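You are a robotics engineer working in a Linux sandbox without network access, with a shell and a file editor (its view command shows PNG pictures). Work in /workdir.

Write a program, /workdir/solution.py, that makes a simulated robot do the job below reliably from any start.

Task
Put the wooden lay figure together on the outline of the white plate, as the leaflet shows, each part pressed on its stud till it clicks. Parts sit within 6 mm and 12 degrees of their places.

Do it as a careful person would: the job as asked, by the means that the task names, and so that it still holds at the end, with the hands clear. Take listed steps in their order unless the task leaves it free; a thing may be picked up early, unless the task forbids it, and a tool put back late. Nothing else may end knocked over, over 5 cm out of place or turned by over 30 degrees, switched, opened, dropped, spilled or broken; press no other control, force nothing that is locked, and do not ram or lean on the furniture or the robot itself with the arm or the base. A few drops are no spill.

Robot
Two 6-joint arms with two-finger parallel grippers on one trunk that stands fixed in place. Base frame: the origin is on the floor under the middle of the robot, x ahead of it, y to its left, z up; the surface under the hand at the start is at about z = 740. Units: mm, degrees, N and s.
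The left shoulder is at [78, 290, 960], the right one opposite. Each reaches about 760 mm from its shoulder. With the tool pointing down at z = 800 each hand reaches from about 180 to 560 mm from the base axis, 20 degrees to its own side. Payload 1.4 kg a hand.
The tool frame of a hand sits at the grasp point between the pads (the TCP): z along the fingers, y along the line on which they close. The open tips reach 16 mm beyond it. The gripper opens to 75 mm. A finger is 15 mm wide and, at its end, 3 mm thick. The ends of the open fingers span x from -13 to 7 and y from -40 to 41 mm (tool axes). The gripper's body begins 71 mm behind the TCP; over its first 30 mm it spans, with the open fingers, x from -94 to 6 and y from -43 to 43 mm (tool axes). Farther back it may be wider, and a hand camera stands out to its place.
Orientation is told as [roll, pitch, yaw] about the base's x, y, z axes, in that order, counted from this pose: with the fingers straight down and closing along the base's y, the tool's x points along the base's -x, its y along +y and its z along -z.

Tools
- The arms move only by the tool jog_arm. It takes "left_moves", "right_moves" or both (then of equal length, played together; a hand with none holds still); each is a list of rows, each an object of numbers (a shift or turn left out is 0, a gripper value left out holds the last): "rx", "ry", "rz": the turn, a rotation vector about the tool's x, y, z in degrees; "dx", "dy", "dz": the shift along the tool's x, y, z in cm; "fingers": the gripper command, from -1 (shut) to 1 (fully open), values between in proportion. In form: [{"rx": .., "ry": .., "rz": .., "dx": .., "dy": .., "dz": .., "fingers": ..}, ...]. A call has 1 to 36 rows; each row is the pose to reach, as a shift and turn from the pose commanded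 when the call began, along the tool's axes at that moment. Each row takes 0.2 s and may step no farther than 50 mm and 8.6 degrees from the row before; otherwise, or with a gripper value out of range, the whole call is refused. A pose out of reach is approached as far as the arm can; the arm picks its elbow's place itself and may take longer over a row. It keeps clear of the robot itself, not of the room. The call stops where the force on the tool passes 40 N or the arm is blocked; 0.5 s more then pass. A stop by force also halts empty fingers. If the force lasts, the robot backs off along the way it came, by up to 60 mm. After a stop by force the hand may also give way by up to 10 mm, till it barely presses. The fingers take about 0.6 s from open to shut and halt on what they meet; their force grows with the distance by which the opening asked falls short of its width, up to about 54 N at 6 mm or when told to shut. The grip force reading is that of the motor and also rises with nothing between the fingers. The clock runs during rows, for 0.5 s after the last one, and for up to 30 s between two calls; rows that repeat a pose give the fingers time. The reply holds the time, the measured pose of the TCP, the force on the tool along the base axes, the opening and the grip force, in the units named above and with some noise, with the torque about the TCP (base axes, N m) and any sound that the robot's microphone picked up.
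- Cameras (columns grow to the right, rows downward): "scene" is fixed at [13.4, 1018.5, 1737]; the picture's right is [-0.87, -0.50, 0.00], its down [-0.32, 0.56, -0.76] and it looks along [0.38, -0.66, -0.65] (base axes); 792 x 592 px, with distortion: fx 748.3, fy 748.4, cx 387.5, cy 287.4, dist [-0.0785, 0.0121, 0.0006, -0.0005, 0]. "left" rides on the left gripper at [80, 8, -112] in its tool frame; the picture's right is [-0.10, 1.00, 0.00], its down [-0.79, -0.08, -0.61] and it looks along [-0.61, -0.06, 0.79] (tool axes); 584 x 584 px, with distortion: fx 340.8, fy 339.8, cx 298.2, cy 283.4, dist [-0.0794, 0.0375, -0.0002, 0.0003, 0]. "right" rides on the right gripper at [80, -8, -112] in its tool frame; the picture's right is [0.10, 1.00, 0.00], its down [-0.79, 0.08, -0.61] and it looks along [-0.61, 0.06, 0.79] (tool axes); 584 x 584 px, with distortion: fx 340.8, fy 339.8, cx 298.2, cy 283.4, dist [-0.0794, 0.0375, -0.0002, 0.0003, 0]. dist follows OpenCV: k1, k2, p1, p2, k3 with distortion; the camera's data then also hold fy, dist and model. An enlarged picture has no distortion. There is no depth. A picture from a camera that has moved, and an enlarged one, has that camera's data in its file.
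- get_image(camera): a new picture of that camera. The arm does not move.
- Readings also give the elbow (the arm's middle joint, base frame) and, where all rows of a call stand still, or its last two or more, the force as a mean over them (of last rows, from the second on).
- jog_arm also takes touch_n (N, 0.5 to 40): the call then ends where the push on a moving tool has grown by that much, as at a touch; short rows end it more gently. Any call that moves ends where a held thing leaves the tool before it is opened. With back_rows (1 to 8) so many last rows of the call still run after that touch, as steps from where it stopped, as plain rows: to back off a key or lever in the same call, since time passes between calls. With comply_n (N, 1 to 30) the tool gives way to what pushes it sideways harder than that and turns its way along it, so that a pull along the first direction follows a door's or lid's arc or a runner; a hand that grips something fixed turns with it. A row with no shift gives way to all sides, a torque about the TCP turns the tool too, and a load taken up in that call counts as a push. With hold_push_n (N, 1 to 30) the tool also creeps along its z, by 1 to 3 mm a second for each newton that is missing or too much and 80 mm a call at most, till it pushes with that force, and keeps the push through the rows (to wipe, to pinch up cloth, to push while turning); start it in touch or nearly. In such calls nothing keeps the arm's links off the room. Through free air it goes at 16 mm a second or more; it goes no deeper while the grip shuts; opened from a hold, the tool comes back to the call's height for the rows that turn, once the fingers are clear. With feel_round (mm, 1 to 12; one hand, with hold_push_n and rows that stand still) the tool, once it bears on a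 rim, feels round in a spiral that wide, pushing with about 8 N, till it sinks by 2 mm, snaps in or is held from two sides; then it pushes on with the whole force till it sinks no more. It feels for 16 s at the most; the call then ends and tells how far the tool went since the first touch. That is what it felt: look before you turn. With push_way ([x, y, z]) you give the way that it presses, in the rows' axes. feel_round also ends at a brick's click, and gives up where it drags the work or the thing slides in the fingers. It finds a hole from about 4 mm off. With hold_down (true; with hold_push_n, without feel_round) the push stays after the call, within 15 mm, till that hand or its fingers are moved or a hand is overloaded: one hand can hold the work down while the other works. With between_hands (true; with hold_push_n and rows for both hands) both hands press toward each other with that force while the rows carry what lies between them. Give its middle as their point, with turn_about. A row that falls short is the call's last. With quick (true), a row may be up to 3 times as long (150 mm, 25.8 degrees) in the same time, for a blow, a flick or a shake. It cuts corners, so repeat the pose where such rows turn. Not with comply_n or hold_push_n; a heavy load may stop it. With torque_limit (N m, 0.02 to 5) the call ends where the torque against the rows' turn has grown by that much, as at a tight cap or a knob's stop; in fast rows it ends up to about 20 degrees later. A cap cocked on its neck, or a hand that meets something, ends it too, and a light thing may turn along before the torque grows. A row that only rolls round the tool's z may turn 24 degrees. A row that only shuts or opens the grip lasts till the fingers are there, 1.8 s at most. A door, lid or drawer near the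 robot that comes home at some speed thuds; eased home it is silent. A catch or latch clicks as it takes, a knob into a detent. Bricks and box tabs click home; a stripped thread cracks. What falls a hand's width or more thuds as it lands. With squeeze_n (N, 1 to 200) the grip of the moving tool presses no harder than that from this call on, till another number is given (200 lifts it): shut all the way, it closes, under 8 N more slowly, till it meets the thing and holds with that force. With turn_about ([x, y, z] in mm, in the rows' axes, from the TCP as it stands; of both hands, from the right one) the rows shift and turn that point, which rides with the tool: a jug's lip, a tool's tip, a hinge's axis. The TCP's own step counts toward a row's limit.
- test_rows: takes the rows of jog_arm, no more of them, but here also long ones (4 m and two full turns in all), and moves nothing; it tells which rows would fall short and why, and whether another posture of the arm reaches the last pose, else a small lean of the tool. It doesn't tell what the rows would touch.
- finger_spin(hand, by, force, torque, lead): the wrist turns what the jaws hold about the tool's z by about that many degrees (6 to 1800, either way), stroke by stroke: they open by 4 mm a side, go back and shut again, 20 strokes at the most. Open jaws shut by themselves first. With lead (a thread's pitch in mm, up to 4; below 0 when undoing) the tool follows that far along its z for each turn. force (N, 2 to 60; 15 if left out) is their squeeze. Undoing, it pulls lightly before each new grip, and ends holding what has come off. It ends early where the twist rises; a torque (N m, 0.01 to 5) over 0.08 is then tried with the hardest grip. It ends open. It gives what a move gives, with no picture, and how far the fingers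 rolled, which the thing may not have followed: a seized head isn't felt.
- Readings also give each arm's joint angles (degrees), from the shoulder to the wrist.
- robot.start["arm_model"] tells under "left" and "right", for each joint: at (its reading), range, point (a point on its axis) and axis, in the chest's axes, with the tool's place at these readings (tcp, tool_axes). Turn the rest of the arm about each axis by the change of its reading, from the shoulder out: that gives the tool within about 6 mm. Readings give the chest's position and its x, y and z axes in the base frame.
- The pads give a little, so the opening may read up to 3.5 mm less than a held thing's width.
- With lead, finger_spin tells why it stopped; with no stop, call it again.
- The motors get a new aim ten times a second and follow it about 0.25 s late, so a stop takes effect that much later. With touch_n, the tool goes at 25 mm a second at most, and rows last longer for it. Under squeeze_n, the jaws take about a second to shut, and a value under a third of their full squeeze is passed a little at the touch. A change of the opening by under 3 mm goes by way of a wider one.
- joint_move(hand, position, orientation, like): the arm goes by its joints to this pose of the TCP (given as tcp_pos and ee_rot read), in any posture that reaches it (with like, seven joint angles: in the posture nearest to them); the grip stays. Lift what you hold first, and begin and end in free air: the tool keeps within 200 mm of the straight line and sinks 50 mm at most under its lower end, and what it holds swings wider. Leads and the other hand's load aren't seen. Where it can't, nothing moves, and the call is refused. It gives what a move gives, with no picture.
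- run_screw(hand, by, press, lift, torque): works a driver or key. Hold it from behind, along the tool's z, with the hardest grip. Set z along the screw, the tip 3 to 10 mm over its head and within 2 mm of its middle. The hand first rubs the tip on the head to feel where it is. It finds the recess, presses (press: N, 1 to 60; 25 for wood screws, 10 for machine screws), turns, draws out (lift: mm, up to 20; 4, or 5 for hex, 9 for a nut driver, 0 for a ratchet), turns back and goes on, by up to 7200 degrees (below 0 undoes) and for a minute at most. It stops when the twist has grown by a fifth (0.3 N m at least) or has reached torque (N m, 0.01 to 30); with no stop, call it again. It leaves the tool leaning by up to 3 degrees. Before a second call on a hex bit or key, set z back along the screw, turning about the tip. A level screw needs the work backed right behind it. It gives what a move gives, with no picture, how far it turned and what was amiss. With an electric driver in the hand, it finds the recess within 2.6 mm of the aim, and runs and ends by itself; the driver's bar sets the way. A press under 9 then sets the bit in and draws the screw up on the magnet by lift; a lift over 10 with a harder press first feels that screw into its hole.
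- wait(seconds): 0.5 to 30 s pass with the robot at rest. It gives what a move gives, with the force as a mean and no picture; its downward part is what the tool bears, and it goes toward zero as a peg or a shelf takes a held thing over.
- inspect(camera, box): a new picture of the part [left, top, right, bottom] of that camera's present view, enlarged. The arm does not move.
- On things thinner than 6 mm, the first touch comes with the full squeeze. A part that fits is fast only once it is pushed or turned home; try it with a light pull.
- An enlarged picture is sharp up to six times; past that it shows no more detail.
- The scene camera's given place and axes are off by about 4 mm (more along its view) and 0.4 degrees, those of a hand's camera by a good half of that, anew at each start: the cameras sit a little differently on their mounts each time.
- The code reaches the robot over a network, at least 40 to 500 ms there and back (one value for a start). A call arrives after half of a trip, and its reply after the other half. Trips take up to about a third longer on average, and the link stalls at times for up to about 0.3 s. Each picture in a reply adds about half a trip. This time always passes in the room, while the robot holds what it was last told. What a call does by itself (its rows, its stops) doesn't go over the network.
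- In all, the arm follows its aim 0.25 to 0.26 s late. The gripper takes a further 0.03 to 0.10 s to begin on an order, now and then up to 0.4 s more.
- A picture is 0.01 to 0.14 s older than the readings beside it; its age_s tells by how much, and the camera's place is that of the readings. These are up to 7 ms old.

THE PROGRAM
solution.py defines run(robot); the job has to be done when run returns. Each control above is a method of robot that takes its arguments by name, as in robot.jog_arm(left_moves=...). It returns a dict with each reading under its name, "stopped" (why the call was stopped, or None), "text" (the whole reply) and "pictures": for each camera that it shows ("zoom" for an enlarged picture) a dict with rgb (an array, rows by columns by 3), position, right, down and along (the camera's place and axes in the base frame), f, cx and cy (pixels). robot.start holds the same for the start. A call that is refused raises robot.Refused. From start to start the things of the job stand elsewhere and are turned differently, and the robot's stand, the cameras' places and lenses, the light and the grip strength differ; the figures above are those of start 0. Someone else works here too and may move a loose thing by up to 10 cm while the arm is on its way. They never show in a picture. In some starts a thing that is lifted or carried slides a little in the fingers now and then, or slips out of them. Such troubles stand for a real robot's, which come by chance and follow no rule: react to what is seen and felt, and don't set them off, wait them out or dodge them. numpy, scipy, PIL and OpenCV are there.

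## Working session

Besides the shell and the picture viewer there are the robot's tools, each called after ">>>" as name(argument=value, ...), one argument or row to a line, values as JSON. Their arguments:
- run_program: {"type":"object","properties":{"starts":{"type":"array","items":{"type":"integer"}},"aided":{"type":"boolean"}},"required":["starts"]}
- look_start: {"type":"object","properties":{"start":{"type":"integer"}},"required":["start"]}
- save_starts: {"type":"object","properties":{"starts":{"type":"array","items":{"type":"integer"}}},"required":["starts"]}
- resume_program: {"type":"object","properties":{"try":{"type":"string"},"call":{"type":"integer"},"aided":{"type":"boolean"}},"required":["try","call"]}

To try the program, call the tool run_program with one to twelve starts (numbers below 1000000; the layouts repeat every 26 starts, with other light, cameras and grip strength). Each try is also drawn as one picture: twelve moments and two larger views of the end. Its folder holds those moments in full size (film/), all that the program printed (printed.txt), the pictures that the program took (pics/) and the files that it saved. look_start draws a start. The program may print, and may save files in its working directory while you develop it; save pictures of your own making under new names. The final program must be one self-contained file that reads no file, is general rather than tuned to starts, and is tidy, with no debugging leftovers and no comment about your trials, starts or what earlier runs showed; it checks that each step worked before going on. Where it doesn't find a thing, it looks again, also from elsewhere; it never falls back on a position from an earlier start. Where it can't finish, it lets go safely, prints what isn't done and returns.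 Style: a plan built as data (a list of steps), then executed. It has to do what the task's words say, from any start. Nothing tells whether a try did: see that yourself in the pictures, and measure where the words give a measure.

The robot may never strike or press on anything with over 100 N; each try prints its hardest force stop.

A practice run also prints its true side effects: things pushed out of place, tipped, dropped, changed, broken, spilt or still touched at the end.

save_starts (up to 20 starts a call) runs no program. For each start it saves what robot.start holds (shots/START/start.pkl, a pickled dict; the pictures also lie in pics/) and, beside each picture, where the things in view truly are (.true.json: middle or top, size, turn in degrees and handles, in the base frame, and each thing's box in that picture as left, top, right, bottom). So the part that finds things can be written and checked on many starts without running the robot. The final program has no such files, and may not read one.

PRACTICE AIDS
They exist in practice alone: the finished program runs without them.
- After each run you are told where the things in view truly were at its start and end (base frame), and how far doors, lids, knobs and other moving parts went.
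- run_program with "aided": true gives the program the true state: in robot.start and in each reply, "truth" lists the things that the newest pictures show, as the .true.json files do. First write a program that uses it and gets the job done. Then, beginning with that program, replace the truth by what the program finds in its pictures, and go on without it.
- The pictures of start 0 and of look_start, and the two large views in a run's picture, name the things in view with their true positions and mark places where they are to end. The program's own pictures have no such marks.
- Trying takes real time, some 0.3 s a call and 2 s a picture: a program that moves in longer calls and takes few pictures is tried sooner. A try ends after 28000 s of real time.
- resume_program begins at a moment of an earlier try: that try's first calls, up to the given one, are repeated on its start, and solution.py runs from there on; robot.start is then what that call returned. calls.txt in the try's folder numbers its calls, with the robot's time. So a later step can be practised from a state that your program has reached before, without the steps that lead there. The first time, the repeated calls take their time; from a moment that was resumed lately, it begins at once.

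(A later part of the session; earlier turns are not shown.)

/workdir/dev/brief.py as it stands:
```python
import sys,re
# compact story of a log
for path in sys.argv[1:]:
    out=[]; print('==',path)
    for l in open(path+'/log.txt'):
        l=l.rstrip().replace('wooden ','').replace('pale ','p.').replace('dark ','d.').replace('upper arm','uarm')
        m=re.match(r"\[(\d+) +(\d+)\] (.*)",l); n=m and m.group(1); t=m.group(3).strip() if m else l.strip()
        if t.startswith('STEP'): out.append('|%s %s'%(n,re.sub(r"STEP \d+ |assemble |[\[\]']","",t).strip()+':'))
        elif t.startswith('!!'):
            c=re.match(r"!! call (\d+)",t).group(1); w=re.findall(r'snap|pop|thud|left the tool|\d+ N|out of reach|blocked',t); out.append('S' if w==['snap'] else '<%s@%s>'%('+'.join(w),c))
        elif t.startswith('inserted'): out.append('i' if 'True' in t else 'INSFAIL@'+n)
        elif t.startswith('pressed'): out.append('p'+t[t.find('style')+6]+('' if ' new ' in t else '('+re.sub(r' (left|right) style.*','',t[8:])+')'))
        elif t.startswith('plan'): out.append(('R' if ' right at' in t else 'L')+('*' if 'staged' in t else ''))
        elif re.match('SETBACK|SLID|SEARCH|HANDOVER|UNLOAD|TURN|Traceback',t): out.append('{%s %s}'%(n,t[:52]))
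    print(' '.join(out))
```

```bash
cd /workdir; python dev/brief.py runs/039_start69 | cut -c1-2500; echo; awk '/STEP 4 /,0' runs/039_start69/log.txt | grep -E "STEP|pressed|!!|inserted|figure|TURN" | cut -c1-175 | head -60
```

```text
== runs/039_start69
|0 look_round: |66 clear_the_way: R* L* R* <left the tool@109> {109 SETBACK the right arm was stopped on its way} {109 SEARCH d.foot [ 470. -325.  749.]} {113 SETBACK the d.foot slipped out of the fingers} L* R* L* L* |171 pull_plate: |186 pelvis: R* <left the tool@196> {196 SETBACK the right arm was stopped on its way} {196 SEARCH pelvis [511. -91. 749.]} {201 SETBACK the pelvis slipped out of the fingers} R* R i S p1 |250 waist: R i S p1 |284 chest: L* L i <snap+pop@332> p1 S p1(waist) |348 neck: L <pop@371> i p1 p1 p1 L i <pop@438> S p1 S p1(chest) p1(waist) p1(chest) p1(waist) p1(neck) p1(pelvis) <pop@511> p1(chest) S p1(waist) p1(waist) p1(chest) p1(neck) p1(pelvis) p1(waist) <pop@588> p1(chest) S p1(waist) p1(waist) p1(chest) p1(neck) p1(pelvis) p1(waist) p1(chest) p1(neck) p1(pelvis) p1(waist) <pop@717> p1(chest) S p1(waist) p1(waist) p1(chest) p1(neck) p1(pelvis) p1(waist) p1(chest) p1(neck) p1(pelvis) p1(waist) p1(chest) {840 SETBACK a joint that popped open doesn't click again} p1(chest) p1(waist) <pop@867> p1(chest) S p1(waist) p1(waist) p1(chest) p1(neck) p1(pelvis) p1(waist) p1(chest) p1(neck) p1(pelvis) p1(waist) p1(chest) p1(neck) p1(pelvis) p1(waist) <pop@1035> p1(chest) S p1(waist) p1(waist) p1(chest) p1(neck) p1(pelvis) p1(waist) <pop@1106> p1(chest) S p1(waist) p1(waist) p1(chest) p1(neck) p1(pelvis) p1(waist) <pop@1184> p1(chest) S p1(waist) p1(waist) p1(chest) p1(neck) {1225 SETBACK a joint that popped open doesn't click again} p1(chest) p1(waist) p1(chest) p1(waist) p1(neck) p1(pelvis) p1(chest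) p1(waist) p1(neck) p1(pelvis) <pop@1347> p1(chest) S p1(waist) p1(waist) p1(chest) p1(neck) p1(pelvis) p1(waist) <pop@1416> p1(chest) S p1(waist) p1(waist) p1(chest) p1(neck) p1(pelvis) p1(waist) p1(chest) p1(neck) p1(pelvis) p1(waist) <pop@1545> p1(chest) S p1(waist) p1(waist) p1(chest) p1(neck) p1(pelvis) p1(waist) p1(chest) {1620 SETBACK a joint that popped open doesn't click again} p1(chest) p1(waist) <pop@1648> S p1(chest) p1(waist) p1(waist) p1(chest) p1(neck) p1(pelvis) p1(waist) <pop@1729> p1(chest) S p1(waist) p1(waist) p1(chest) p1(neck) p1(pelvis) p1(waist) <pop@1803> p1(chest) S p1(waist) p1(waist) p1(chest) p1(neck) p1(pelvis) p1(waist) <pop@1881> p1(chest) S p1(waist) p1(waist) p1(chest) p1(neck) p1(pelvis) p1(waist) <pop@1954> p1(chest) S p1(waist) p1(waist) p1(chest) p1(neck) p1(pelvis) {2007 SETBACK a joint that popped open doesn't click again} p1(chest) p1(waist) <pop@2035> p1(chest) S p1(waist) p1(waist) p1(chest) p1(neck) p

[250  394] STEP 4 assemble ['wooden waist']
[276  426]  inserted wooden waist True open 1 of 2
   !! call 282 t 418.4 ['heard: snap']
[284  434]  pressed wooden waist right style 1 new limit 16 heard snap open 0 steps ['-0.6 6.4/4.0/-0.2']
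[284  434] STEP 5 assemble ['wooden chest']
[326  503]  inserted wooden chest True open 1 of 3
   !! call 332 t 493.3 ['heard: snap, pop']
[334  512]  pressed wooden chest left style 1 new limit 16 heard snap+pop open 1 steps ['1.0 7.2/4.9/5.0']
   !! call 340 t 504.9 ['heard: snap']
[342  521]  pressed wooden waist left style 1 again limit 9 heard snap open 0 steps ['0.3 5.8/3.8/5.5']
[348  531]  figure: unseen [] off [0.1 0.2 0.4]
[348  531] STEP 6 assemble ['wooden neck']
   !! call 371 t 558.2 ['heard: pop']
[373  570]  inserted wooden neck True open 2 of 4
[385  584]  pressed wooden neck left style 1 new limit 16 heard - open 2 steps ['-0.4 8.0/5.8/5.6', '2.0/0.0/6.5', '2.0/0.5/8.1', '2.0/0.7/11.9', '2.0/0.5/16.2']
[398  599]  pressed wooden neck left style 1 new limit 16 heard - open 2 steps ['1.6 7.7/5.5/7.2', '2.0/0.5/9.7', '2.0/0.5/13.3', '2.0/0.6/16.1', '2.0/0.5/16.6', '3.0/0.6/19.0
[411  615]  pressed wooden neck left style 1 new limit 16 heard - open 2 steps ['1.2 7.2/5.1/7.3', '2.0/0.2/9.8', '2.0/0.5/10.4', '2.0/0.5/15.2', '2.0/0.5/15.1', '3.0/0.6/18.0
[433  644]  inserted wooden neck True open 2 of 4
   !! call 438 t 642.3 ['heard: pop']
   !! call 441 t 645.3 ['heard: snap']
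[443  656]  pressed wooden neck left style 1 new limit 16 heard pop+snap open 2 steps ['0.2 6.8/3.9/3.9', '2.0/0.9/8.0', '2.0/0.5/10.1', '2.0/0.3/10.6', '2.0/0.6/13.4']
   !! call 449 t 657.7 ['heard: snap']
[451  665]  pressed wooden chest left style 1 again limit 9 heard snap open 1 steps ['0.5 7.4/5.6/9.0']
[459  674]  pressed wooden waist left style 1 again limit 9 heard - open 1 steps ['-0.1 7.4/5.3/7.0', '2.0/0.3/9.9']
[471  689]  pressed wooden chest left style 1 again limit 14 heard - open 1 steps ['-0.1 5.4/3.4/4.0', '2.0/-0.1/8.3', '2.0/0.8/9.4', '2.0/0.4/10.8', '2.0/0.2/14.3']
[483  715]  pressed wooden waist left style 1 again limit 14 heard - open 1 steps ['0.0 5.3/3.1/6.6', '2.0/0.4/6.7', '2.0/0.5/8.3', '2.0/0.4/11.1', '2.0/0.5/12.9', '3.0/0.5/17
[493  727]  pressed wooden neck left style 1 again limit 9 heard - open 1 steps ['0.9 6.1/4.2/4.2', '2.0/0.2/5.1', '2.0/0.3/9.1', '2.0/0.4/11.1']
[502  738]  pressed wooden pelvis left style 1 again limit 9 heard - open 1 steps ['0.9 6.2/4.3/5.1', '2.0/0.8/4.9', '2.0/0.4/11.6']
   !! call 511 t 737.5 ['heard: pop']
[515  758]  pressed wooden chest left style 1 again limit 14 heard pop open 2 steps ['1.1 7.7/5.8/3.5', '2.0/0.5/7.4', '2.0/0.6/12.1', '2.0/0.3/13.3', '2.0/0.7/14.6', '3.0/0.5
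   !! call 521 t 751.0 ['heard: snap']
[523  765]  pressed wooden waist left style 1 again limit 9 heard snap open 1 steps ['0.7 5.2/2.9/3.2']
[535  779]  pressed wooden waist left style 1 again limit 14 heard - open 1 steps ['0.9 5.7/3.7/3.8', '2.0/0.5/6.5', '2.0/0.3/9.0', '2.0/0.5/12.0', '2.0/0.2/15.5']
[543  788]  pressed wooden chest left style 1 again limit 9 heard - open 1 steps ['0.8 7.8/5.9/3.8', '2.0/0.5/10.0']
[554  800]  pressed wooden neck left style 1 again limit 9 heard - open 1 steps ['0.8 6.8/4.8/2.9', '2.0/0.5/7.4', '2.0/0.4/7.0', '2.0/0.5/12.2']
[565  813]  pressed wooden pelvis left style 1 again limit 9 heard - open 1 steps ['0.3 7.6/5.6/5.7', '2.0/0.7/7.0', '2.0/0.5/8.9', '2.0/0.5/9.7']
[578  829]  pressed wooden waist left style 1 again limit 14 heard - open 1 steps ['0.3 8.0/6.2/4.3', '2.0/0.8/6.8', '2.0/0.0/10.1', '2.0/0.5/14.0', '2.0/0.4/13.0', '3.0/0.6/1
   !! call 588 t 841.0 ['heard: pop']
[590  844]  pressed wooden chest left style 1 again limit 14 heard pop open 2 steps ['1.0 7.1/5.3/2.9', '2.0/0.4/7.8', '2.0/0.2/11.7', '2.0/0.4/12.9', '2.0/0.3/15.9']
   !! call 596 t 852.8 ['heard: snap']
[598  852]  pressed wooden waist left style 1 again limit 9 heard snap open 1 steps ['-0.6 7.8/6.0/6.7']
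[611  869]  pressed wooden waist left style 1 again limit 14 heard - open 1 steps ['0.1 5.4/3.0/2.2', '2.0/0.6/4.1', '2.0/0.3/8.4', '2.0/0.5/8.2', '2.0/0.3/11.2', '3.0/0.8/17.
[621  880]  pressed wooden chest left style 1 again limit 9 heard - open 1 steps ['-0.4 6.8/4.9/1.6', '2.0/0.6/5.3', '2.0/0.5/9.9']
[633  893]  pressed wooden neck left style 1 again limit 9 heard - open 1 steps ['1.0 6.3/4.0/4.0', '2.0/0.5/5.9', '2.0/0.7/9.2', '2.0/0.3/10.0', '2.0/0.4/12.5']
[644  915]  pressed wooden pelvis left style 1 again limit 9 heard - open 1 steps ['0.0 6.3/5.0/2.9', '2.0/0.3/8.7', '2.0/0.4/6.5', '2.0/0.4/12.5']
[656  928]  pressed wooden waist left style 1 again limit 14 heard - open 1 steps ['-0.6 7.7/5.6/3.9', '2.0/0.8/10.3', '2.0/0.1/10.6', '2.0/0.6/13.4', '2.0/0.4/16.4']
[669  944]  pressed wooden chest left style 1 again limit 14 heard - open 1 steps ['0.7 7.4/5.5/4.0', '2.0/0.3/8.3', '2.0/0.5/11.4', '2.0/0.4/13.4', '2.0/0.5/14.1', '3.0/0.6/1
[681  970]  pressed wooden neck left style 1 again limit 14 heard - open 1 steps ['0.0 6.5/4.4/5.2', '2.0/0.3/8.5', '2.0/0.5/9.3', '2.0/0.5/11.0', '2.0/0.4/14.6']
[693  983]  pressed wooden pelvis left style 1 again limit 14 heard - open 1 steps ['-0.2 6.6/4.9/0.8', '2.0/0.4/3.2', '2.0/0.4/4.7', '2.0/0.4/10.5', '2.0/0.5/10.8', '3.0/0.5/
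[706  999]  pressed wooden waist left style 1 again limit 14 heard - open 1 steps ['0.0 6.1/4.0/3.0', '2.0/0.5/8.9', '2.0/0.9/8.6', '2.0/0.1/10.6', '2.0/0.5/13.9', '3.0/0.6/18
   !! call 717 t 1013.7 ['heard: pop']
[719 1018]  pressed wooden chest left style 1 again limit 14 heard pop open 2 steps ['0.5 6.5/4.4/2.6', '2.0/0.2/4.6', '2.0/0.5/8.8', '2.0/0.8/10.2', '2.0/0.3/14.4', '3.0/0.5/
   !! call 724 t 1022.7 ['heard: snap']
[726 1027]  pressed wooden waist left style 1 again limit 9 heard snap open 1 steps ['0.9 6.3/4.7/5.7']
[738 1042]  pressed wooden waist left style 1 again limit 14 heard - open 1 steps ['0.3 8.0/6.2/7.0', '2.0/0.5/8.5', '2.0/0.3/11.4', '2.0/0.5/13.1', '2.0/0.6/15.2']
[749 1054]  pressed wooden chest left style 1 again limit 9 heard - open 1 steps ['0.4 7.3/5.8/5.0', '2.0/0.5/8.2', '2.0/0.2/9.2', '2.0/0.6/13.4']
[759 1066]  pressed wooden neck left style 1 again limit 9 heard - open 1 steps ['0.5 7.1/4.8/3.8', '2.0/0.4/5.3', '2.0/0.6/7.4', '2.0/0.3/11.4']
[768 1079]  pressed wooden pelvis left style 1 again limit 9 heard - open 1 steps ['-0.5 7.1/5.7/7.2', '2.0/0.4/8.1', '2.0/0.5/8.2', '2.0/0.3/12.4']
[780 1093]  pressed wooden waist left style 1 again limit 14 heard - open 1 steps ['-0.3 5.8/4.0/3.2', '2.0/0.5/6.1', '2.0/0.4/9.2', '2.0/0.1/9.7', '2.0/0.7/13.0', '3.0/0.4/15
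[791 1108]  pressed wooden chest left style 1 again limit 14 heard - open 1 steps ['0.8 7.1/5.7/5.0', '2.0/0.2/6.7', '2.0/0.3/10.5', '2.0/0.3/11.5', '2.0/0.6/16.2']
```

```bash
cd /workdir; cat runs/0[123]*/log.txt | grep -o "heard: [^']*" | sort | uniq -c; awk '/STEP 6 /,/^\[451/' runs/039_start69/log.txt | cut -c1-175 | grep -v "sight . True"
```

```text
    301 heard: pop
     48 heard: pop, pop
     14 heard: pop, pop, pop
      1 heard: pop, pop, pop, pop
      1 heard: pop, pop, snap
      8 heard: pop, snap
   1272 heard: snap
     90 heard: snap, pop
      2 heard: snap, pop, pop
      1 heard: snap, pop, snap
      4 heard: snap, snap
      6 heard: thud
      3 heard: thud, thud
[348  531] STEP 6 assemble ['wooden neck']
[348  533]  plan wooden neck left at [520. 500. 741.] tilt 0 tip [17.1 -0.   3. ] lean -0 w 14.4 open 30.4 cost 0.0 slack 21 direct
[350  536]    refit wooden neck 0.77/319 [-0.  -0.  -0.  -0.9 -0.8 -1.2]
[353  538]    grip 0.0 -> 14.2 [-1.3 -1.6 -0.5] aim [-0.4  0.2  0.1 -2.4 -2.7  0.2]
[355  540]    load True 0.79/196 [-0.2 -0.2  0.2  0.5 -0.1  0.2]
[355  540]  insert wooden neck left slack 39
[355  540]    seating [ 1.3  0.   2.  24.7]
[357  547]    load True 0.66/196 [-0.5  0.1  0.3 -0.4 -0.1 -0.4]
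[357  547]    placed wooden chest True 0.69/365 [-0.5  0.  -0. ] off [0.4 0.6]
[357  547]    seating [ 0.8  0.   2.  24.7]
[359  550]    load True 0.72/196 [ 0.6 -0.1 -0.3  0.5  0.2  0.5]
[359  550]      EYE [-0.7  2.  10.5] turn [ 0.5 -0.  -0.5] F [ 0.7  0.9 -0.5] (np.True_, True)
[362  555]    load True 0.77/196 [-0.1  0.   0.1 -0.  -0.  -0. ]
[362  555]      EYE [-1.5 -0.8  9.1] turn [ 0.5 -0.2 -0.4] F [ 0.   0.2 -0.1] (np.True_, True)
[364  558]    load True 0.78/196 [ 0.3  0.2 -0.  -0.1  0.1 -0.1]
[364  558]      EYE [ 0.5 -1.1  9. ] turn [ 0.8  0.  -0.5] F [-0.1  0.5  0.5] (np.True_, True)
[366  562]    load True 0.74/196 [-0.4 -0.2  0.2  0.1 -0.1  0. ]
[366  562]      EYE [ 0.7 -1.3 10.2] turn [-0.  -0.2 -0.1] F [0.7 0.  5. ] (np.True_, True)
[368  565]    load True 0.73/196 [ 0.   0.8  0.1 -0.3 -0.  -0.1]
[368  565]      EYE [0.4 0.2 9.1] turn [-0.1  0.6  0.1] F [0.1 0.3 0.7] (np.True_, True)
[370  568]    load True 0.69/200 [-0.  -2.5 -0.3  1.8 -0.1  1.6]
[370  568]      EYE [-0.2  1.9  2.8] turn [ 0.  -1.9 -0.2] F [-1.3  0.9  2. ] (np.True_, True)
   !! call 371 t 558.2 ['heard: pop']
[371  569]    grip 24.7 -> 25.2 [-1.8  1.1  0. ] aim [-0.1  0.2  0.1 -1.8 -0.4  1.1]
[373  570]    placed wooden neck True 0.67/312 [ 0.1  0.4 -0.5] off [0.2 0.3]
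[373  570]  inserted wooden neck True open 2 of 4
[385  584]    placed wooden neck True 0.69/308 [-0.3  0.1 -0. ] off [0.2 0. ]
[385  584]  pressed wooden neck left style 1 new limit 16 heard - open 2 steps ['-0.4 8.0/5.8/5.6', '2.0/0.0/6.5', '2.0/0.5/8.1', '2.0/0.7/11.9', '2.0/0.5/16.2']
[398  599]    placed wooden neck True 0.75/307 [ 0.1 -0.   0. ] off [0.2 0.1]
[398  599]  pressed wooden neck left style 1 new limit 16 heard - open 2 steps ['1.6 7.7/5.5/7.2', '2.0/0.5/9.7', '2.0/0.5/13.3', '2.0/0.6/16.1', '2.0/0.5/16.6', '3.0/0.6/19.0
[411  615]    placed wooden neck True 0.69/308 [-0.1 -0.   0. ] off [0.3 0.1]
[411  615]  pressed wooden neck left style 1 new limit 16 heard - open 2 steps ['1.2 7.2/5.1/7.3', '2.0/0.2/9.8', '2.0/0.5/10.4', '2.0/0.5/15.2', '2.0/0.5/15.1', '3.0/0.6/18.0
[411  616]  plan wooden neck left at [457. 133. 758.] tilt 0 tip [15.5 -0.   3.9] lean 10 w 14.4 open 30.4 cost 0.1 slack 45 direct
[413  618]    refit wooden neck 0.71/307 [-0.3  0.4 -0.1  0.5 -0.7  1.3]
[417  621]    grip 0.0 -> 13.7 [0.  0.1 0.8] aim [-0.2  0.3  0.  -1.1 -2.   3.2]
[419  623]    load True 0.75/198 [-0.6 -0.5  0.4  0.4 -0.2 -0.4]
[419  623]  insert wooden neck left slack 45
[419  623]    seating [ 0.8  0.   2.  24.2]
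[421  625]    load True 0.75/199 [ 0.3 -0.1  0.   0.1  0.   0.1]
[421  626]    placed wooden chest False 0.35/400 [0. 0. 0.] off [0.4 0.6]
[421  626]    seating [ 0.8  0.   2.  24.2]
[423  629]    load True 0.77/199 [-0.   0.5 -0.   0.4 -0.   0.4]
[423  629]      EYE [ 0.6  0.3 12.4] turn [0.1 0.5 0. ] F [ 0.1 -0.4  0.4] (np.True_, True)
[426  634]    load True 0.77/200 [-0.1 -0.3 -0.1  0.1 -0.  -0. ]
[426  635]      EYE [0.9 0.6 9.8] turn [-0.   0.1 -0. ] F [-0.2 -0.5  1. ] (np.True_, True)
[428  638]    load True 0.72/200 [-0.1  0.1  0.  -0.1 -0.  -0. ]
[428  639]      EYE [-0.4 -0.1  8.9] turn [-0.1  0.2 -0.1] F [-0.4  0.5  0.3] (np.True_, True)
[430  641]    load True 0.71/200 [ 1.4 -0.1 -0.3  0.4  0.3  0.3]
[430  642]      EYE [-0.2  0.4  1.8] turn [ 1.2  0.1 -0.3] F [-0.5  0.   1.7] (np.True_, True)
[431  643]    grip 24.2 -> 23.8 [-1.4  0.4 -0.8] aim [-0.4  0.5  0.  -1.9 -1.   3.2]
[433  644]    placed wooden neck True 0.65/307 [ 0.2  1.  -0.3] off [0.6 0.3]
[433  644]  inserted wooden neck True open 2 of 4
   !! call 438 t 642.3 ['heard: pop']
   !! call 441 t 645.3 ['heard: snap']
[443  656]    placed wooden neck True 0.74/300 [-0.1 -0.2  0.1] off [0.5 0.2]
[443  656]  pressed wooden neck left style 1 new limit 16 heard pop+snap open 2 steps ['0.2 6.8/3.9/3.9', '2.0/0.9/8.0', '2.0/0.5/10.1', '2.0/0.3/10.6', '2.0/0.6/13.4']
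   !! call 449 t 657.7 ['heard: snap']
```

```bash
cd /workdir; ls; wc -l src/*; ls runs | tail -25
```

```text
dev
old
pics
runs
shots
solution.py
src
start0
tmp
    89 src/a_geometry.py
   264 src/b_kit.py
    99 src/c_arm.py
   201 src/d_vision.py
   253 src/e_motion.py
   135 src/f_plate.py
   128 src/g_sight.py
   353 src/h_grasp.py
   272 src/i_world.py
   278 src/j_hands.py
   421 src/k_job.py
  2493 total
035_start38
035_start44
036_start23
036_start9
037_start26
037_start27
037_start29
037_start30
037_start31
037_start32
037_start33
037_start34
037_start36
037_start37
038_start26
039_start64
039_start65
039_start66
039_start67
039_start68
039_start69
039_start70
039_start71
039_start72
039_start73
```

```bash
cd /workdir; cat src/k_job.py
```

```text
# ---------------------------------------------------------------------------------------------------- the job

WORK_DISTANCE, LONGEST_PULL = 462., 180.  # where the plate's stud is best for the arms; what still leaves it well on the board
NEAR_ENOUGH = np.array([5., 10.])  # of a part's place and its heading, with some to spare
WEAK_JOINTS = {"waist": 1., "chest": .7, "neck": .08, "head": .06, "pelvis": .06}  # how readily they pop open under strain
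PRESS_OPENING = 7.  # the fingertips then stand on an eye, to both sides of its hole
FAILED_RECKONING = ValueError, IndexError, cv2.error  # what a fit or a plan with nothing to go by ends in


def lineage(name):
    """The part, the one that it is pressed onto, and so on down to the plate."""
    return [name, *lineage(PARTS[name].parent)] if name else []


def marks(name, T):
    """The eye and the middle of a part."""
    return apply(T, [[0, 0, 0], PARTS[name].middle * [1, 1, 0]])


class Job(Hands):
    def __init__(self, robot):
        super().__init__(robot)
        self.snaps_before = {}  # for each part, how many snaps had been heard when it was set on its stud

    def look_at_seat(self, arm, name):
        """Measures the held part against the figure; tells whether it showed, and whether the figure did."""
        view, sharp = self.look_at_load(arm, [apply(self.plate @ self.seat_of(name), ring((0, 0), 30, 8))], 40)
        return sharp, self.sight_plate(arm, view, 4)

    def seating(self, name):
        """The cost of seating the load as it is held, the roll to do it at, how far short to let go and how far to open."""
        held = Grasps.held(self.load, (2, 3, 3.5))
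        costs, rolls, openings = held.rate_seat(self.busy, self.plate @ self.seat_of(name), self.relief(), .5)
        k = (costs + 2 * held.cost).argmin()
        return costs[k], rolls[k], held.cost[k], openings[k]

    def thread(self, name):
        """Slips the held part's eye over its stud, to just short of its seat; gives the opening to let go with, or None."""
        arm, part = self.busy, PARTS[name]
        rise, mouth = (STUD_TOP - EYE_BOTTOM, EYE_BOTTOM * Z) if part.parent else (PLATE_STUD_TOP, 0 * Z)

        def seat():
            return self.plate @ self.seat_of(name) @ seat_roll(roll)

        def miss(height):
            return apply(seat(), mouth) + height * Z - apply(self.load.at(arm), mouth)

        cost, roll = self.seating(name)[:2]
        if not np.isfinite(cost):
            return None
        view = self.carry(arm, seat(), rise + 24)
        if not self.sight_plate(arm, view, 10, 1.5):
            self.find_plate_again(arm)
            view = self.carry(arm, seat(), rise + 24)
        if part.parent:
            self.refit_placed(view, part.parent, .04)
        unclear = 0
        for _ in range(4):
            cost, roll, short, opening = self.seating(name)
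            if not np.isfinite(cost):
                break
            arm.line(*(shifted(seat() @ self.load.tool, (rise + above) * Z) for above in (8, 4)), pace=7)
            for k, within in enumerate((.35, .45, .5, .55, .65, .8)):
                sharp, sighted = self.look_at_seat(arm, name)
                unclear += not sharp
                target, point = shifted(seat() @ self.load.tool, (rise + 2) * Z), apply(inv(self.load.tool), mouth)
                if unclear > 2 or sharp and (sighted or k) and arm.settle(target, within, point, 0):
                    break
                arm.settle(target, .6, point, 1 if k else 2) if norm(miss(rise + 2)[:2]) > .6 else arm.settle(target, 0, point, 1)
            if unclear > 2:
                break
            arm.nudge(miss(short)[2] * Z, pace=1.5)
            self.look_at_seat(arm, name)
            if -miss(0)[2] < rise - 2.6 and norm(miss(0)[:2]) < 2.5:
                return opening
            arm.nudge(miss(rise + 12)[2] * Z)
        return None

    def insert(self, name):
        """Sets the held part on its stud and lets go, or else puts it down again."""
        arm, part = self.busy, PARTS[name]
        self.snaps_before[name] = self.sounds.count("snap")
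        opening = self.thread(name)
        if opening is None:
            self.misses.append((name, self.load.tool))
            self.put_down()
            return self.measure_figure(lineage(part.parent)[:1])
        seat = self.plate @ self.seat_of(name)
        self.let_go(arm, opening, level_pose(*seat[:3, 3], heading(self.load.at(arm))))
        view = arm.look_at(apply(seat, part.corners), 70)
        self.sight_plate(arm, view, 4, .5)
        self.placed[name] = inv(self.plate) @ self.loose.pop(name)
        if self.refit_placed(view, name) and gap(self.placed[name], self.seat_of(name))[0] < 2.2 or self.clicked(name):
            return
        del self.placed[name]
        self.search(name, apply(seat, part.middle))
        if (np.array(gap(self.loose[name], self.plate @ self.seat_of(name))) < [3, 20]).all():
            self.placed[name] = level_pose(*self.seat_of(name)[:3, 3], heading(inv(self.plate) @ self.loose.pop(name)))

    def move_limb(self, name, T):
        """Notes a new pose for a part of the figure; the parts that are on it go along."""
        change = T @ inv(self.placed[name])
        for other in self.placed:
            if name in lineage(other):
                self.placed[other] = change @ self.placed[other]

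    def refit_placed(self, view, name, play=.5):
        """Measures where a part of the figure lies, its eye having that much play, and tells whether it shows there."""
        part, T = PARTS[name], self.plate @ self.placed[name]
        options = dict(pivot=np.zeros(3), others=self.things(name))
        fit = view.fit([(part, HERE)], T, (.3, .3, 4, play, play, .1), (12, 8, 6, 4, 3, 2, 2), **options)
        if fit.share < .6 and fit.seen > 60:
            fit = max(fit, view.search([(part, HERE)], T, (2, 2, 10, 4 * play, 4 * play, 1), 40, .6, **options), key=lambda f: f.share)
        if fit.share < .48 or fit.seen < 100:
            return False
        T = inv(self.plate) @ fit.T
        T = level_pose(*T[:2, 3], 0, heading(T))
        if norm(apply(T, part.length * X) - apply(self.placed[name], part.length * X)) > 1.5:
            self.move_limb(name, T)
        self.placed[name] = T
        return True

    def clicked(self, name):
        return self.sounds.count("snap") > self.snaps_before[name]

    def open_joints(self):
        """How many of the figure's joints aren't fast, going by their sounds."""
        return len(self.placed) - self.sounds.count("snap") + self.sounds.count("pop")

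    def press(self, name, force):
        """Presses a part of the figure down at its eye with the fingertips, till it clicks or bears that force."""
        part, relief, T = PARTS[name], self.relief(), self.plate @ self.placed[name]
        top = part.skin[norm(part.skin[:, :2], axis=1) < 3, 2].max()
        tips = np.array([T @ pinch(top * Z, yaw, lean, .3) for yaw in range(0, 360, 15) for lean in LEANS])
        cost = 12 * (1 - tips[:, 2, 2] ** 2) + ROOM_COST[relief.room(apply(shifted(tips, 2.5 * Z), gripper_points(PRESS_OPENING)))] / 2
        costs = [cost + reach_cost(arm.slack(tips) - 2) + (3 - np.einsum("nij,ij->n", tips[:, :3, :3], arm.tool[:3, :3])) / 4
                 + 1.5 * (arm is not self.busy) for arm in self.arms]
        a, k = np.unravel_index(np.argmin(costs), np.shape(costs))
        arm, grasp = self.arms[a], inv(T) @ tips[k]
        self.travel(arm, shifted(tips[k], 22 * Z), PRESS_OPENING)
        self.sight_plate(arm, arm.look_at(apply(T, ring((0, 0), 60, 0)), 20), 6, .5)
        target = self.plate @ self.placed[name] @ grasp
        arm.line(shifted(target, 9 * Z), shifted(target, 5 * Z), pace=7)
        arm.settle(shifted(target, 5 * Z), 1, FINGER_TIP * Z, 2)
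        snaps, free = self.sounds.count("snap"), arm.force[2]
        for step in (target[2, 3] - arm.tool[2, 3] - 1.5, -2, -2, -2, -2, -3, -3, -3):
            if not arm.nudge(step * Z, pace=2) or self.sounds.count("snap") > snaps or arm.force[2] - free > force:
                break
        arm.jog([shifted(arm.read, rise * Z) for rise in (6, 14, 26, 40, 48, 48)], FULL_OPENING, after=4)
        view = arm.look_at(apply(T, part.corners), 70)
        self.sight_plate(arm, view, 4, .5)
        self.refit_placed(view, name)

    def fasten(self, strained=None):
        """Presses the joints that are likeliest to have popped open, till as many have clicked again."""
        weakness = {name: WEAK_JOINTS.get(PARTS[name].kind, .02) for name in self.placed}
        doubts, pressed = {name: weak + 1.5 * (name == strained) for name, weak in weakness.items()}, []
        for _ in range(36):
            if self.open_joints() <= 0:
                return
            name, pops = max(doubts, key=doubts.get), self.sounds.count("pop")
            self.press(name, 14 if name in pressed else 9)
            doubts[name] *= .15
            pressed.append(name)
            if self.sounds.count("pop") > pops:
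                doubts = {other: doubt + weakness[other] * (.2 if other == name else 1) + .5 * (other == PARTS[name].parent)
                          for other, doubt in doubts.items()}
                pressed = []
        raise Setback("a joint that popped open doesn't click again")

    def off_outline(self, name):
        """How far a part is from its place, and by what angle."""
        part, T = PARTS[name], self.placed[name]
        return np.array([norm(marks(name, T) - marks(name, part.seat), axis=1).max(), gap(T, part.seat)[1]])

    def measure_figure(self, names):
        """Looks at parts of the figure from above and gives those that don't show in their places."""
        unseen = list(names)
        for x in (20, -130, 150):
            below = [n for n in unseen if abs(apply(self.placed[n], PARTS[n].middle)[0] - x) < 85]
            if below:
                arm = self.view_from_above(apply(self.plate, x * X), 270, row=165)
                view = arm.look_at(apply(self.plate, prism([(x - 110, -105), (x + 110, 105), (x - 110, 105), (x + 110, -105)], 0, 0)), 0)
                self.sight_plate(arm, view, 8, 1, bare_first=True)
                unseen = [n for n in unseen if not (n in below and self.refit_placed(view, n))]
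        return unseen

    def best_turn(self, name):
        """The joint whose turning does most to bring a part and those that go along to their places, and the angle."""
        options = []
        for joint in lineage(name):
            limb, eye = [n for n in self.placed if joint in lineage(n)], self.placed[joint][:3, 3]
            now = np.vstack([marks(n, self.placed[n]) for n in limb]) - eye
            due = np.vstack([marks(n, PARTS[n].seat) for n in limb]) - eye
            angle = np.degrees(np.arctan2(np.cross(now, due)[:, 2].sum(), (now * due).sum()))
            options.append((norm(now - due) ** 2 - norm(now @ turn(angle * Z).T - due) ** 2, joint, angle))
        return max(options)[1:]

    def turn_joint(self, joint, angle):
        """Swings a part of the figure about its eye, with all that is on it."""
        handle = "wooden chest" if PARTS[joint].kind == "waist" and "wooden chest" in self.placed else joint
        T, grasps = self.plate @ self.placed[handle], grasps_of(PARTS[handle])
        costs, openings = self.grasp_costs(handle, grasps, T)
        lever = norm(apply(self.placed[handle], grasps.T[:, :3, 3])[:, :2] - self.placed[joint][:2, 3], axis=1)
        a, k = np.unravel_index((costs + 20 * np.isinf(grasps.seat_cost) - lever / 15).argmin(), costs.shape)
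        if not np.isfinite(costs[a, k]):
            raise Setback(f"there is no way to grasp the {handle}")
        arm = self.arms[a]
        self.travel(arm, shifted(T @ grasps.T[k], HOVER * Z), openings[a, k])
        self.sight_plate(arm, arm.look_at(apply(T, PARTS[handle].corners), 70), 6, .5)
        self.close_on(arm, handle, self.plate @ self.placed[handle], grasps[k], openings[a, k])
        eye, start, stiff = apply(self.plate, self.placed[joint][:3, 3]), arm.tool, self.open_joints() <= 0

        def swing(to):
            goal = turned_about(eye, turn(to * Z)) @ start
            for _ in range(3):
                miss = twist_between(arm.tool, goal) * [0, 0, 1, 1, 1, 0]
                if norm(miss[3:]) < .5 and abs(miss[2]) < .5 or not arm.jog(steps(arm.read, twisted(arm.read, miss), 1.5)):
                    break

        for beyond in (0, 3, 6):  # a joint that is fast springs back unless it has given way
            swing(angle + beyond * np.sign(angle))
            if not stiff or self.open_joints() > 0:
                break
        swing(angle)
        arm.grip(openings[a, k])
        arm.nudge(38 * Z, pace=12)
        self.move_limb(joint, turned_about(self.placed[joint][:3, 3], turn(angle * Z)) @ self.placed[joint])
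        view = arm.look_at(apply(T, PARTS[handle].corners), 70)
        self.sight_plate(arm, view, 4, .5)
        self.refit_placed(view, joint)

    def straighten(self, strained=None):
        """Makes all joints fast, beginning with a strained one, and turns back what has come off the outline.

        Gives the parts that don't show in their places.
        """
        for _ in range(8):
            self.fasten(strained)
            unseen = self.measure_figure(self.placed)
            name = max(self.placed, key=lambda n: (self.off_outline(n) / NEAR_ENOUGH).max())
            if (self.off_outline(name) < NEAR_ENOUGH).all() and self.open_joints() <= 0:
                return unseen
            strained, angle = self.best_turn(name)
            self.turn_joint(strained, angle)
        raise Setback("the figure doesn't stay on its outline")

    def find_plate_again(self, arm):
        for distance, reach in ((230, 20), (400, 110)):
            self.view_from_above(self.plate[:3, 3], distance, arm, 170)
            view = arm.look(np.array([.1, 0, .9, .8]) * arm.lens[2])
            if self.load:
                self.refit_load(arm, view)
            if self.sight_plate(arm, view, reach, reach / 3):
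                return
        raise Setback("the plate is not where it was")

    def work_place(self):
        frame = self.bench.frame
        return shifted(frame, -X * np.clip(frame[0, 3] - WORK_DISTANCE, 0, LONGEST_PULL))

    def in_the_way(self):
        later = self.work_place()
        return [name for name, T in self.loose.items() if min(
            self.bench.outside(apply(T, PARTS[name].corners), plate)[1].min() for plate in (blend(self.plate, later, .5), later)) < 10]

    # --------------------------------------------------------------------------------------------------- steps

    def look_round(self):
        self.find_plate()
        for arm in self.arms:
            self.calibrate(arm)
        self.survey()
        for name in PARTS:
            if name not in self.loose:
                with suppress(Setback):  # it may come to light when other parts have been taken away
                    self.search(name, self.plate[:3, 3])

    def clear_the_way(self):
        """Moves the parts that lie between the plate and its work place."""
        later = self.work_place()
        for _ in range(2 * len(PARTS)):
            if gap(later, self.plate)[0] < 15 or not self.in_the_way():
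                return
            self.pick(self.in_the_way()[0], later)
            self.put_down(later)

    def pull_plate(self):
        """Draws the plate towards the robot by its stud."""
        later = self.work_place()
        grasps = Grasps.at(PLATE, [((0, 0, 5), yaw, 2 * STUD_RADIUS, 0, 0) for yaw in range(0, 180, 15)])
        for _ in range(3):
            if gap(later, self.plate)[0] < 15:
                return
            relief = relief_of(self.bench, self.plate, self.things())
            costs = [grasps.cost + grasps.rate(arm, self.plate, relief)[0] + reach_cost(arm.slack(later @ grasps.T)) for arm in self.arms]
            a, k = np.unravel_index(np.argmin(costs), np.shape(costs))
            arm = self.arms[a]
            self.travel(arm, shifted(self.plate @ grasps.T[k], HOVER * Z), 25)
            if self.sight_plate(arm, arm.look_at(apply(self.plate, ring((0, 0), 70, 0)), 20), 10, 1):
                self.close_on(arm, "plate", self.plate, grasps[k], 25)
                start, way = arm.tool, later[:3, 3] - self.plate[:3, 3]
                for share in np.linspace(0, 1, int(norm(way) / 50) + 2)[1:]:
                    if not arm.line(shifted(start, share * way), pace=10):
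                        break
                self.belief.place_plate(shifted(self.plate, arm.tool[:3, 3] - start[:3, 3]), 5)
                arm.grip(25)
                arm.nudge(45 * Z)
            self.find_plate_again(arm)
        raise Setback("the plate doesn't come closer")

    def assemble(self, name):
        """Puts a part on its stud and presses it home."""
        pops = self.sounds.count("pop")
        for _ in range(8):
            if name not in self.placed:
                self.clear_seat(name)
                direct = self.pick(name)
                self.insert(name) if direct or self.seating(name)[0] < 6 else self.put_down()
            if name in self.placed and self.press_home(name):
                break
        else:
            raise Setback(f"the {name} doesn't go on its stud")
        if self.sounds.count("pop") > pops or self.open_joints() > 0 or (self.off_outline(name) > NEAR_ENOUGH).any():
            self.straighten(PARTS[name].parent)

    def clear_seat(self, name):
        """Moves the loose parts that lie where the named one is to go."""
        outline = apply(self.plate @ self.seat_of(name), PARTS[name].corners[::3])[:, None, :2]
        for other, T in list(self.loose.items()):
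            if other != name and norm(outline - apply(T, PARTS[other].corners[::3])[:, :2], axis=2).min() < 14:
                self.pick(other, self.plate)
                self.put_down(self.plate)

    def press_home(self, name):
        """Lines up a part that has been set on its stud and presses till it clicks; if it doesn't, it counts as loose again."""
        for _ in range(3):
            angle = wrapped(heading(self.seat_of(name)) - heading(self.placed[name]))
            if not self.clicked(name) and abs(angle) > min(5, np.degrees(2.5 / PARTS[name].length)):
                self.turn_joint(name, angle)
            if not self.clicked(name):
                self.press(name, 16)
        if not self.clicked(name):
            self.loose[name] = self.plate @ self.placed.pop(name)
        return name in self.placed

    def check_figure(self):
        if unseen := self.straighten():
            raise Setback(f"the {unseen[0]} doesn't show in its place")

    def push_plate_back(self):
        """Pushes the plate's near edge with the ends of the open fingers till it lies where it did."""
        home = self.bench.frame if self.bench else self.plate
        near = -np.sign(home[0, 1])
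        edge = [PLATE_CORNERS[:, 0].mean(), PLATE_CORNERS[1 + (near > 0), 1] + 3 * near, -4.3]
        pushes = np.array([pinch(edge, -90 * near, lean) for lean in (20, 30, 35, 40, 45)])
        befores = shifted(pushes, 10 * near * Y)
        for _ in range(5):
            if gap(home, self.plate)[0] < 15:
                return
            costs = [reach_cost(arm.slack(self.plate @ befores)) + reach_cost(arm.slack(home @ pushes)) + [20, 9, 5, 2, 0]
                     for arm in self.arms]  # the flatter the fingers lie, the less their tips dip under the load
            a, k = np.unravel_index(np.argmin(costs), np.shape(costs))
            arm, push, before = self.arms[a], pushes[k], befores[k]
            self.travel(arm, shifted(self.plate @ before, 40 * Z), FULL_OPENING)
            self.sight_plate(arm, arm.look(), 8, 1)
            arm.line(self.plate @ before, pace=10)
            arm.settle(self.plate @ before, 1, FINGER_TIP * Z, 3)
            start, sounds = self.plate, len(self.sounds)
            for share in np.linspace(0, 1, int(gap(start, home)[0] / 16) + 2):
                target = blend(start, home, share) @ push
                moved = arm.line(target, pace=6)
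                miss = apply(target, FINGER_TIP * Z) - apply(arm.tool, FINGER_TIP * Z)
                if not moved or norm(miss) > 11 or abs(miss[2]) > 3.3 or len(self.sounds) > sounds:
                    break  # the fingers have caught on the board, or are about to ride up on the plate
            self.belief.place_plate(arm.tool @ inv(push), 5)
            arm.line(arm.tool @ inv(push) @ before, shifted(arm.tool @ inv(push) @ before, 50 * Z))
            self.find_plate_again(arm)
        raise Setback("the plate doesn't go back")

    def secure_figure(self):
        """Mends the figure if a joint has popped open since it was checked."""
        if self.open_joints() > 0:
            self.check_figure()

    def withdraw(self):
        """Takes the hands clear of the work."""
        if self.busy:
            self.park(self.busy)

    def attempt(self, step, *arguments):
        """Carries out a step, starting afresh with empty hands after a setback; gives what stood in its way, if anything."""
        setbacks = []
        while len(setbacks) < 20 and not any(setbacks.count(s) > 5 for s in setbacks):
            try:
                self.free_hands()
                getattr(self, step)(*arguments)
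                return None
            except (Setback, self.robot.Refused, *FAILED_RECKONING) as setback:
                setbacks.append(str(setback))
        return setbacks[-1]


# A step is a method of Job and its arguments.  The closing steps are taken even where the figure can't be finished.
BUILDING = [("look_round",), ("clear_the_way",), ("pull_plate",), *(("assemble", name) for name in PARTS),
            ("check_figure",), ("push_plate_back",), ("secure_figure",)]
CLOSING = [("push_plate_back",), ("withdraw",)]


def run(robot):
    job = Job(robot)
    for k, step in enumerate(BUILDING):
        if trouble := job.attempt(*step):
            print(f"Not done, because {trouble}:", ", ".join(" ".join(left) for left in BUILDING[k:]))
            break
    for step in CLOSING:
        if trouble := job.attempt(*step):
            print(f"Not done, because {trouble}:", *step)
    print(f"{len(job.placed)} of {len(PARTS)} parts are on their studs; {max(job.open_joints(), 0)} of them didn't click.")
```

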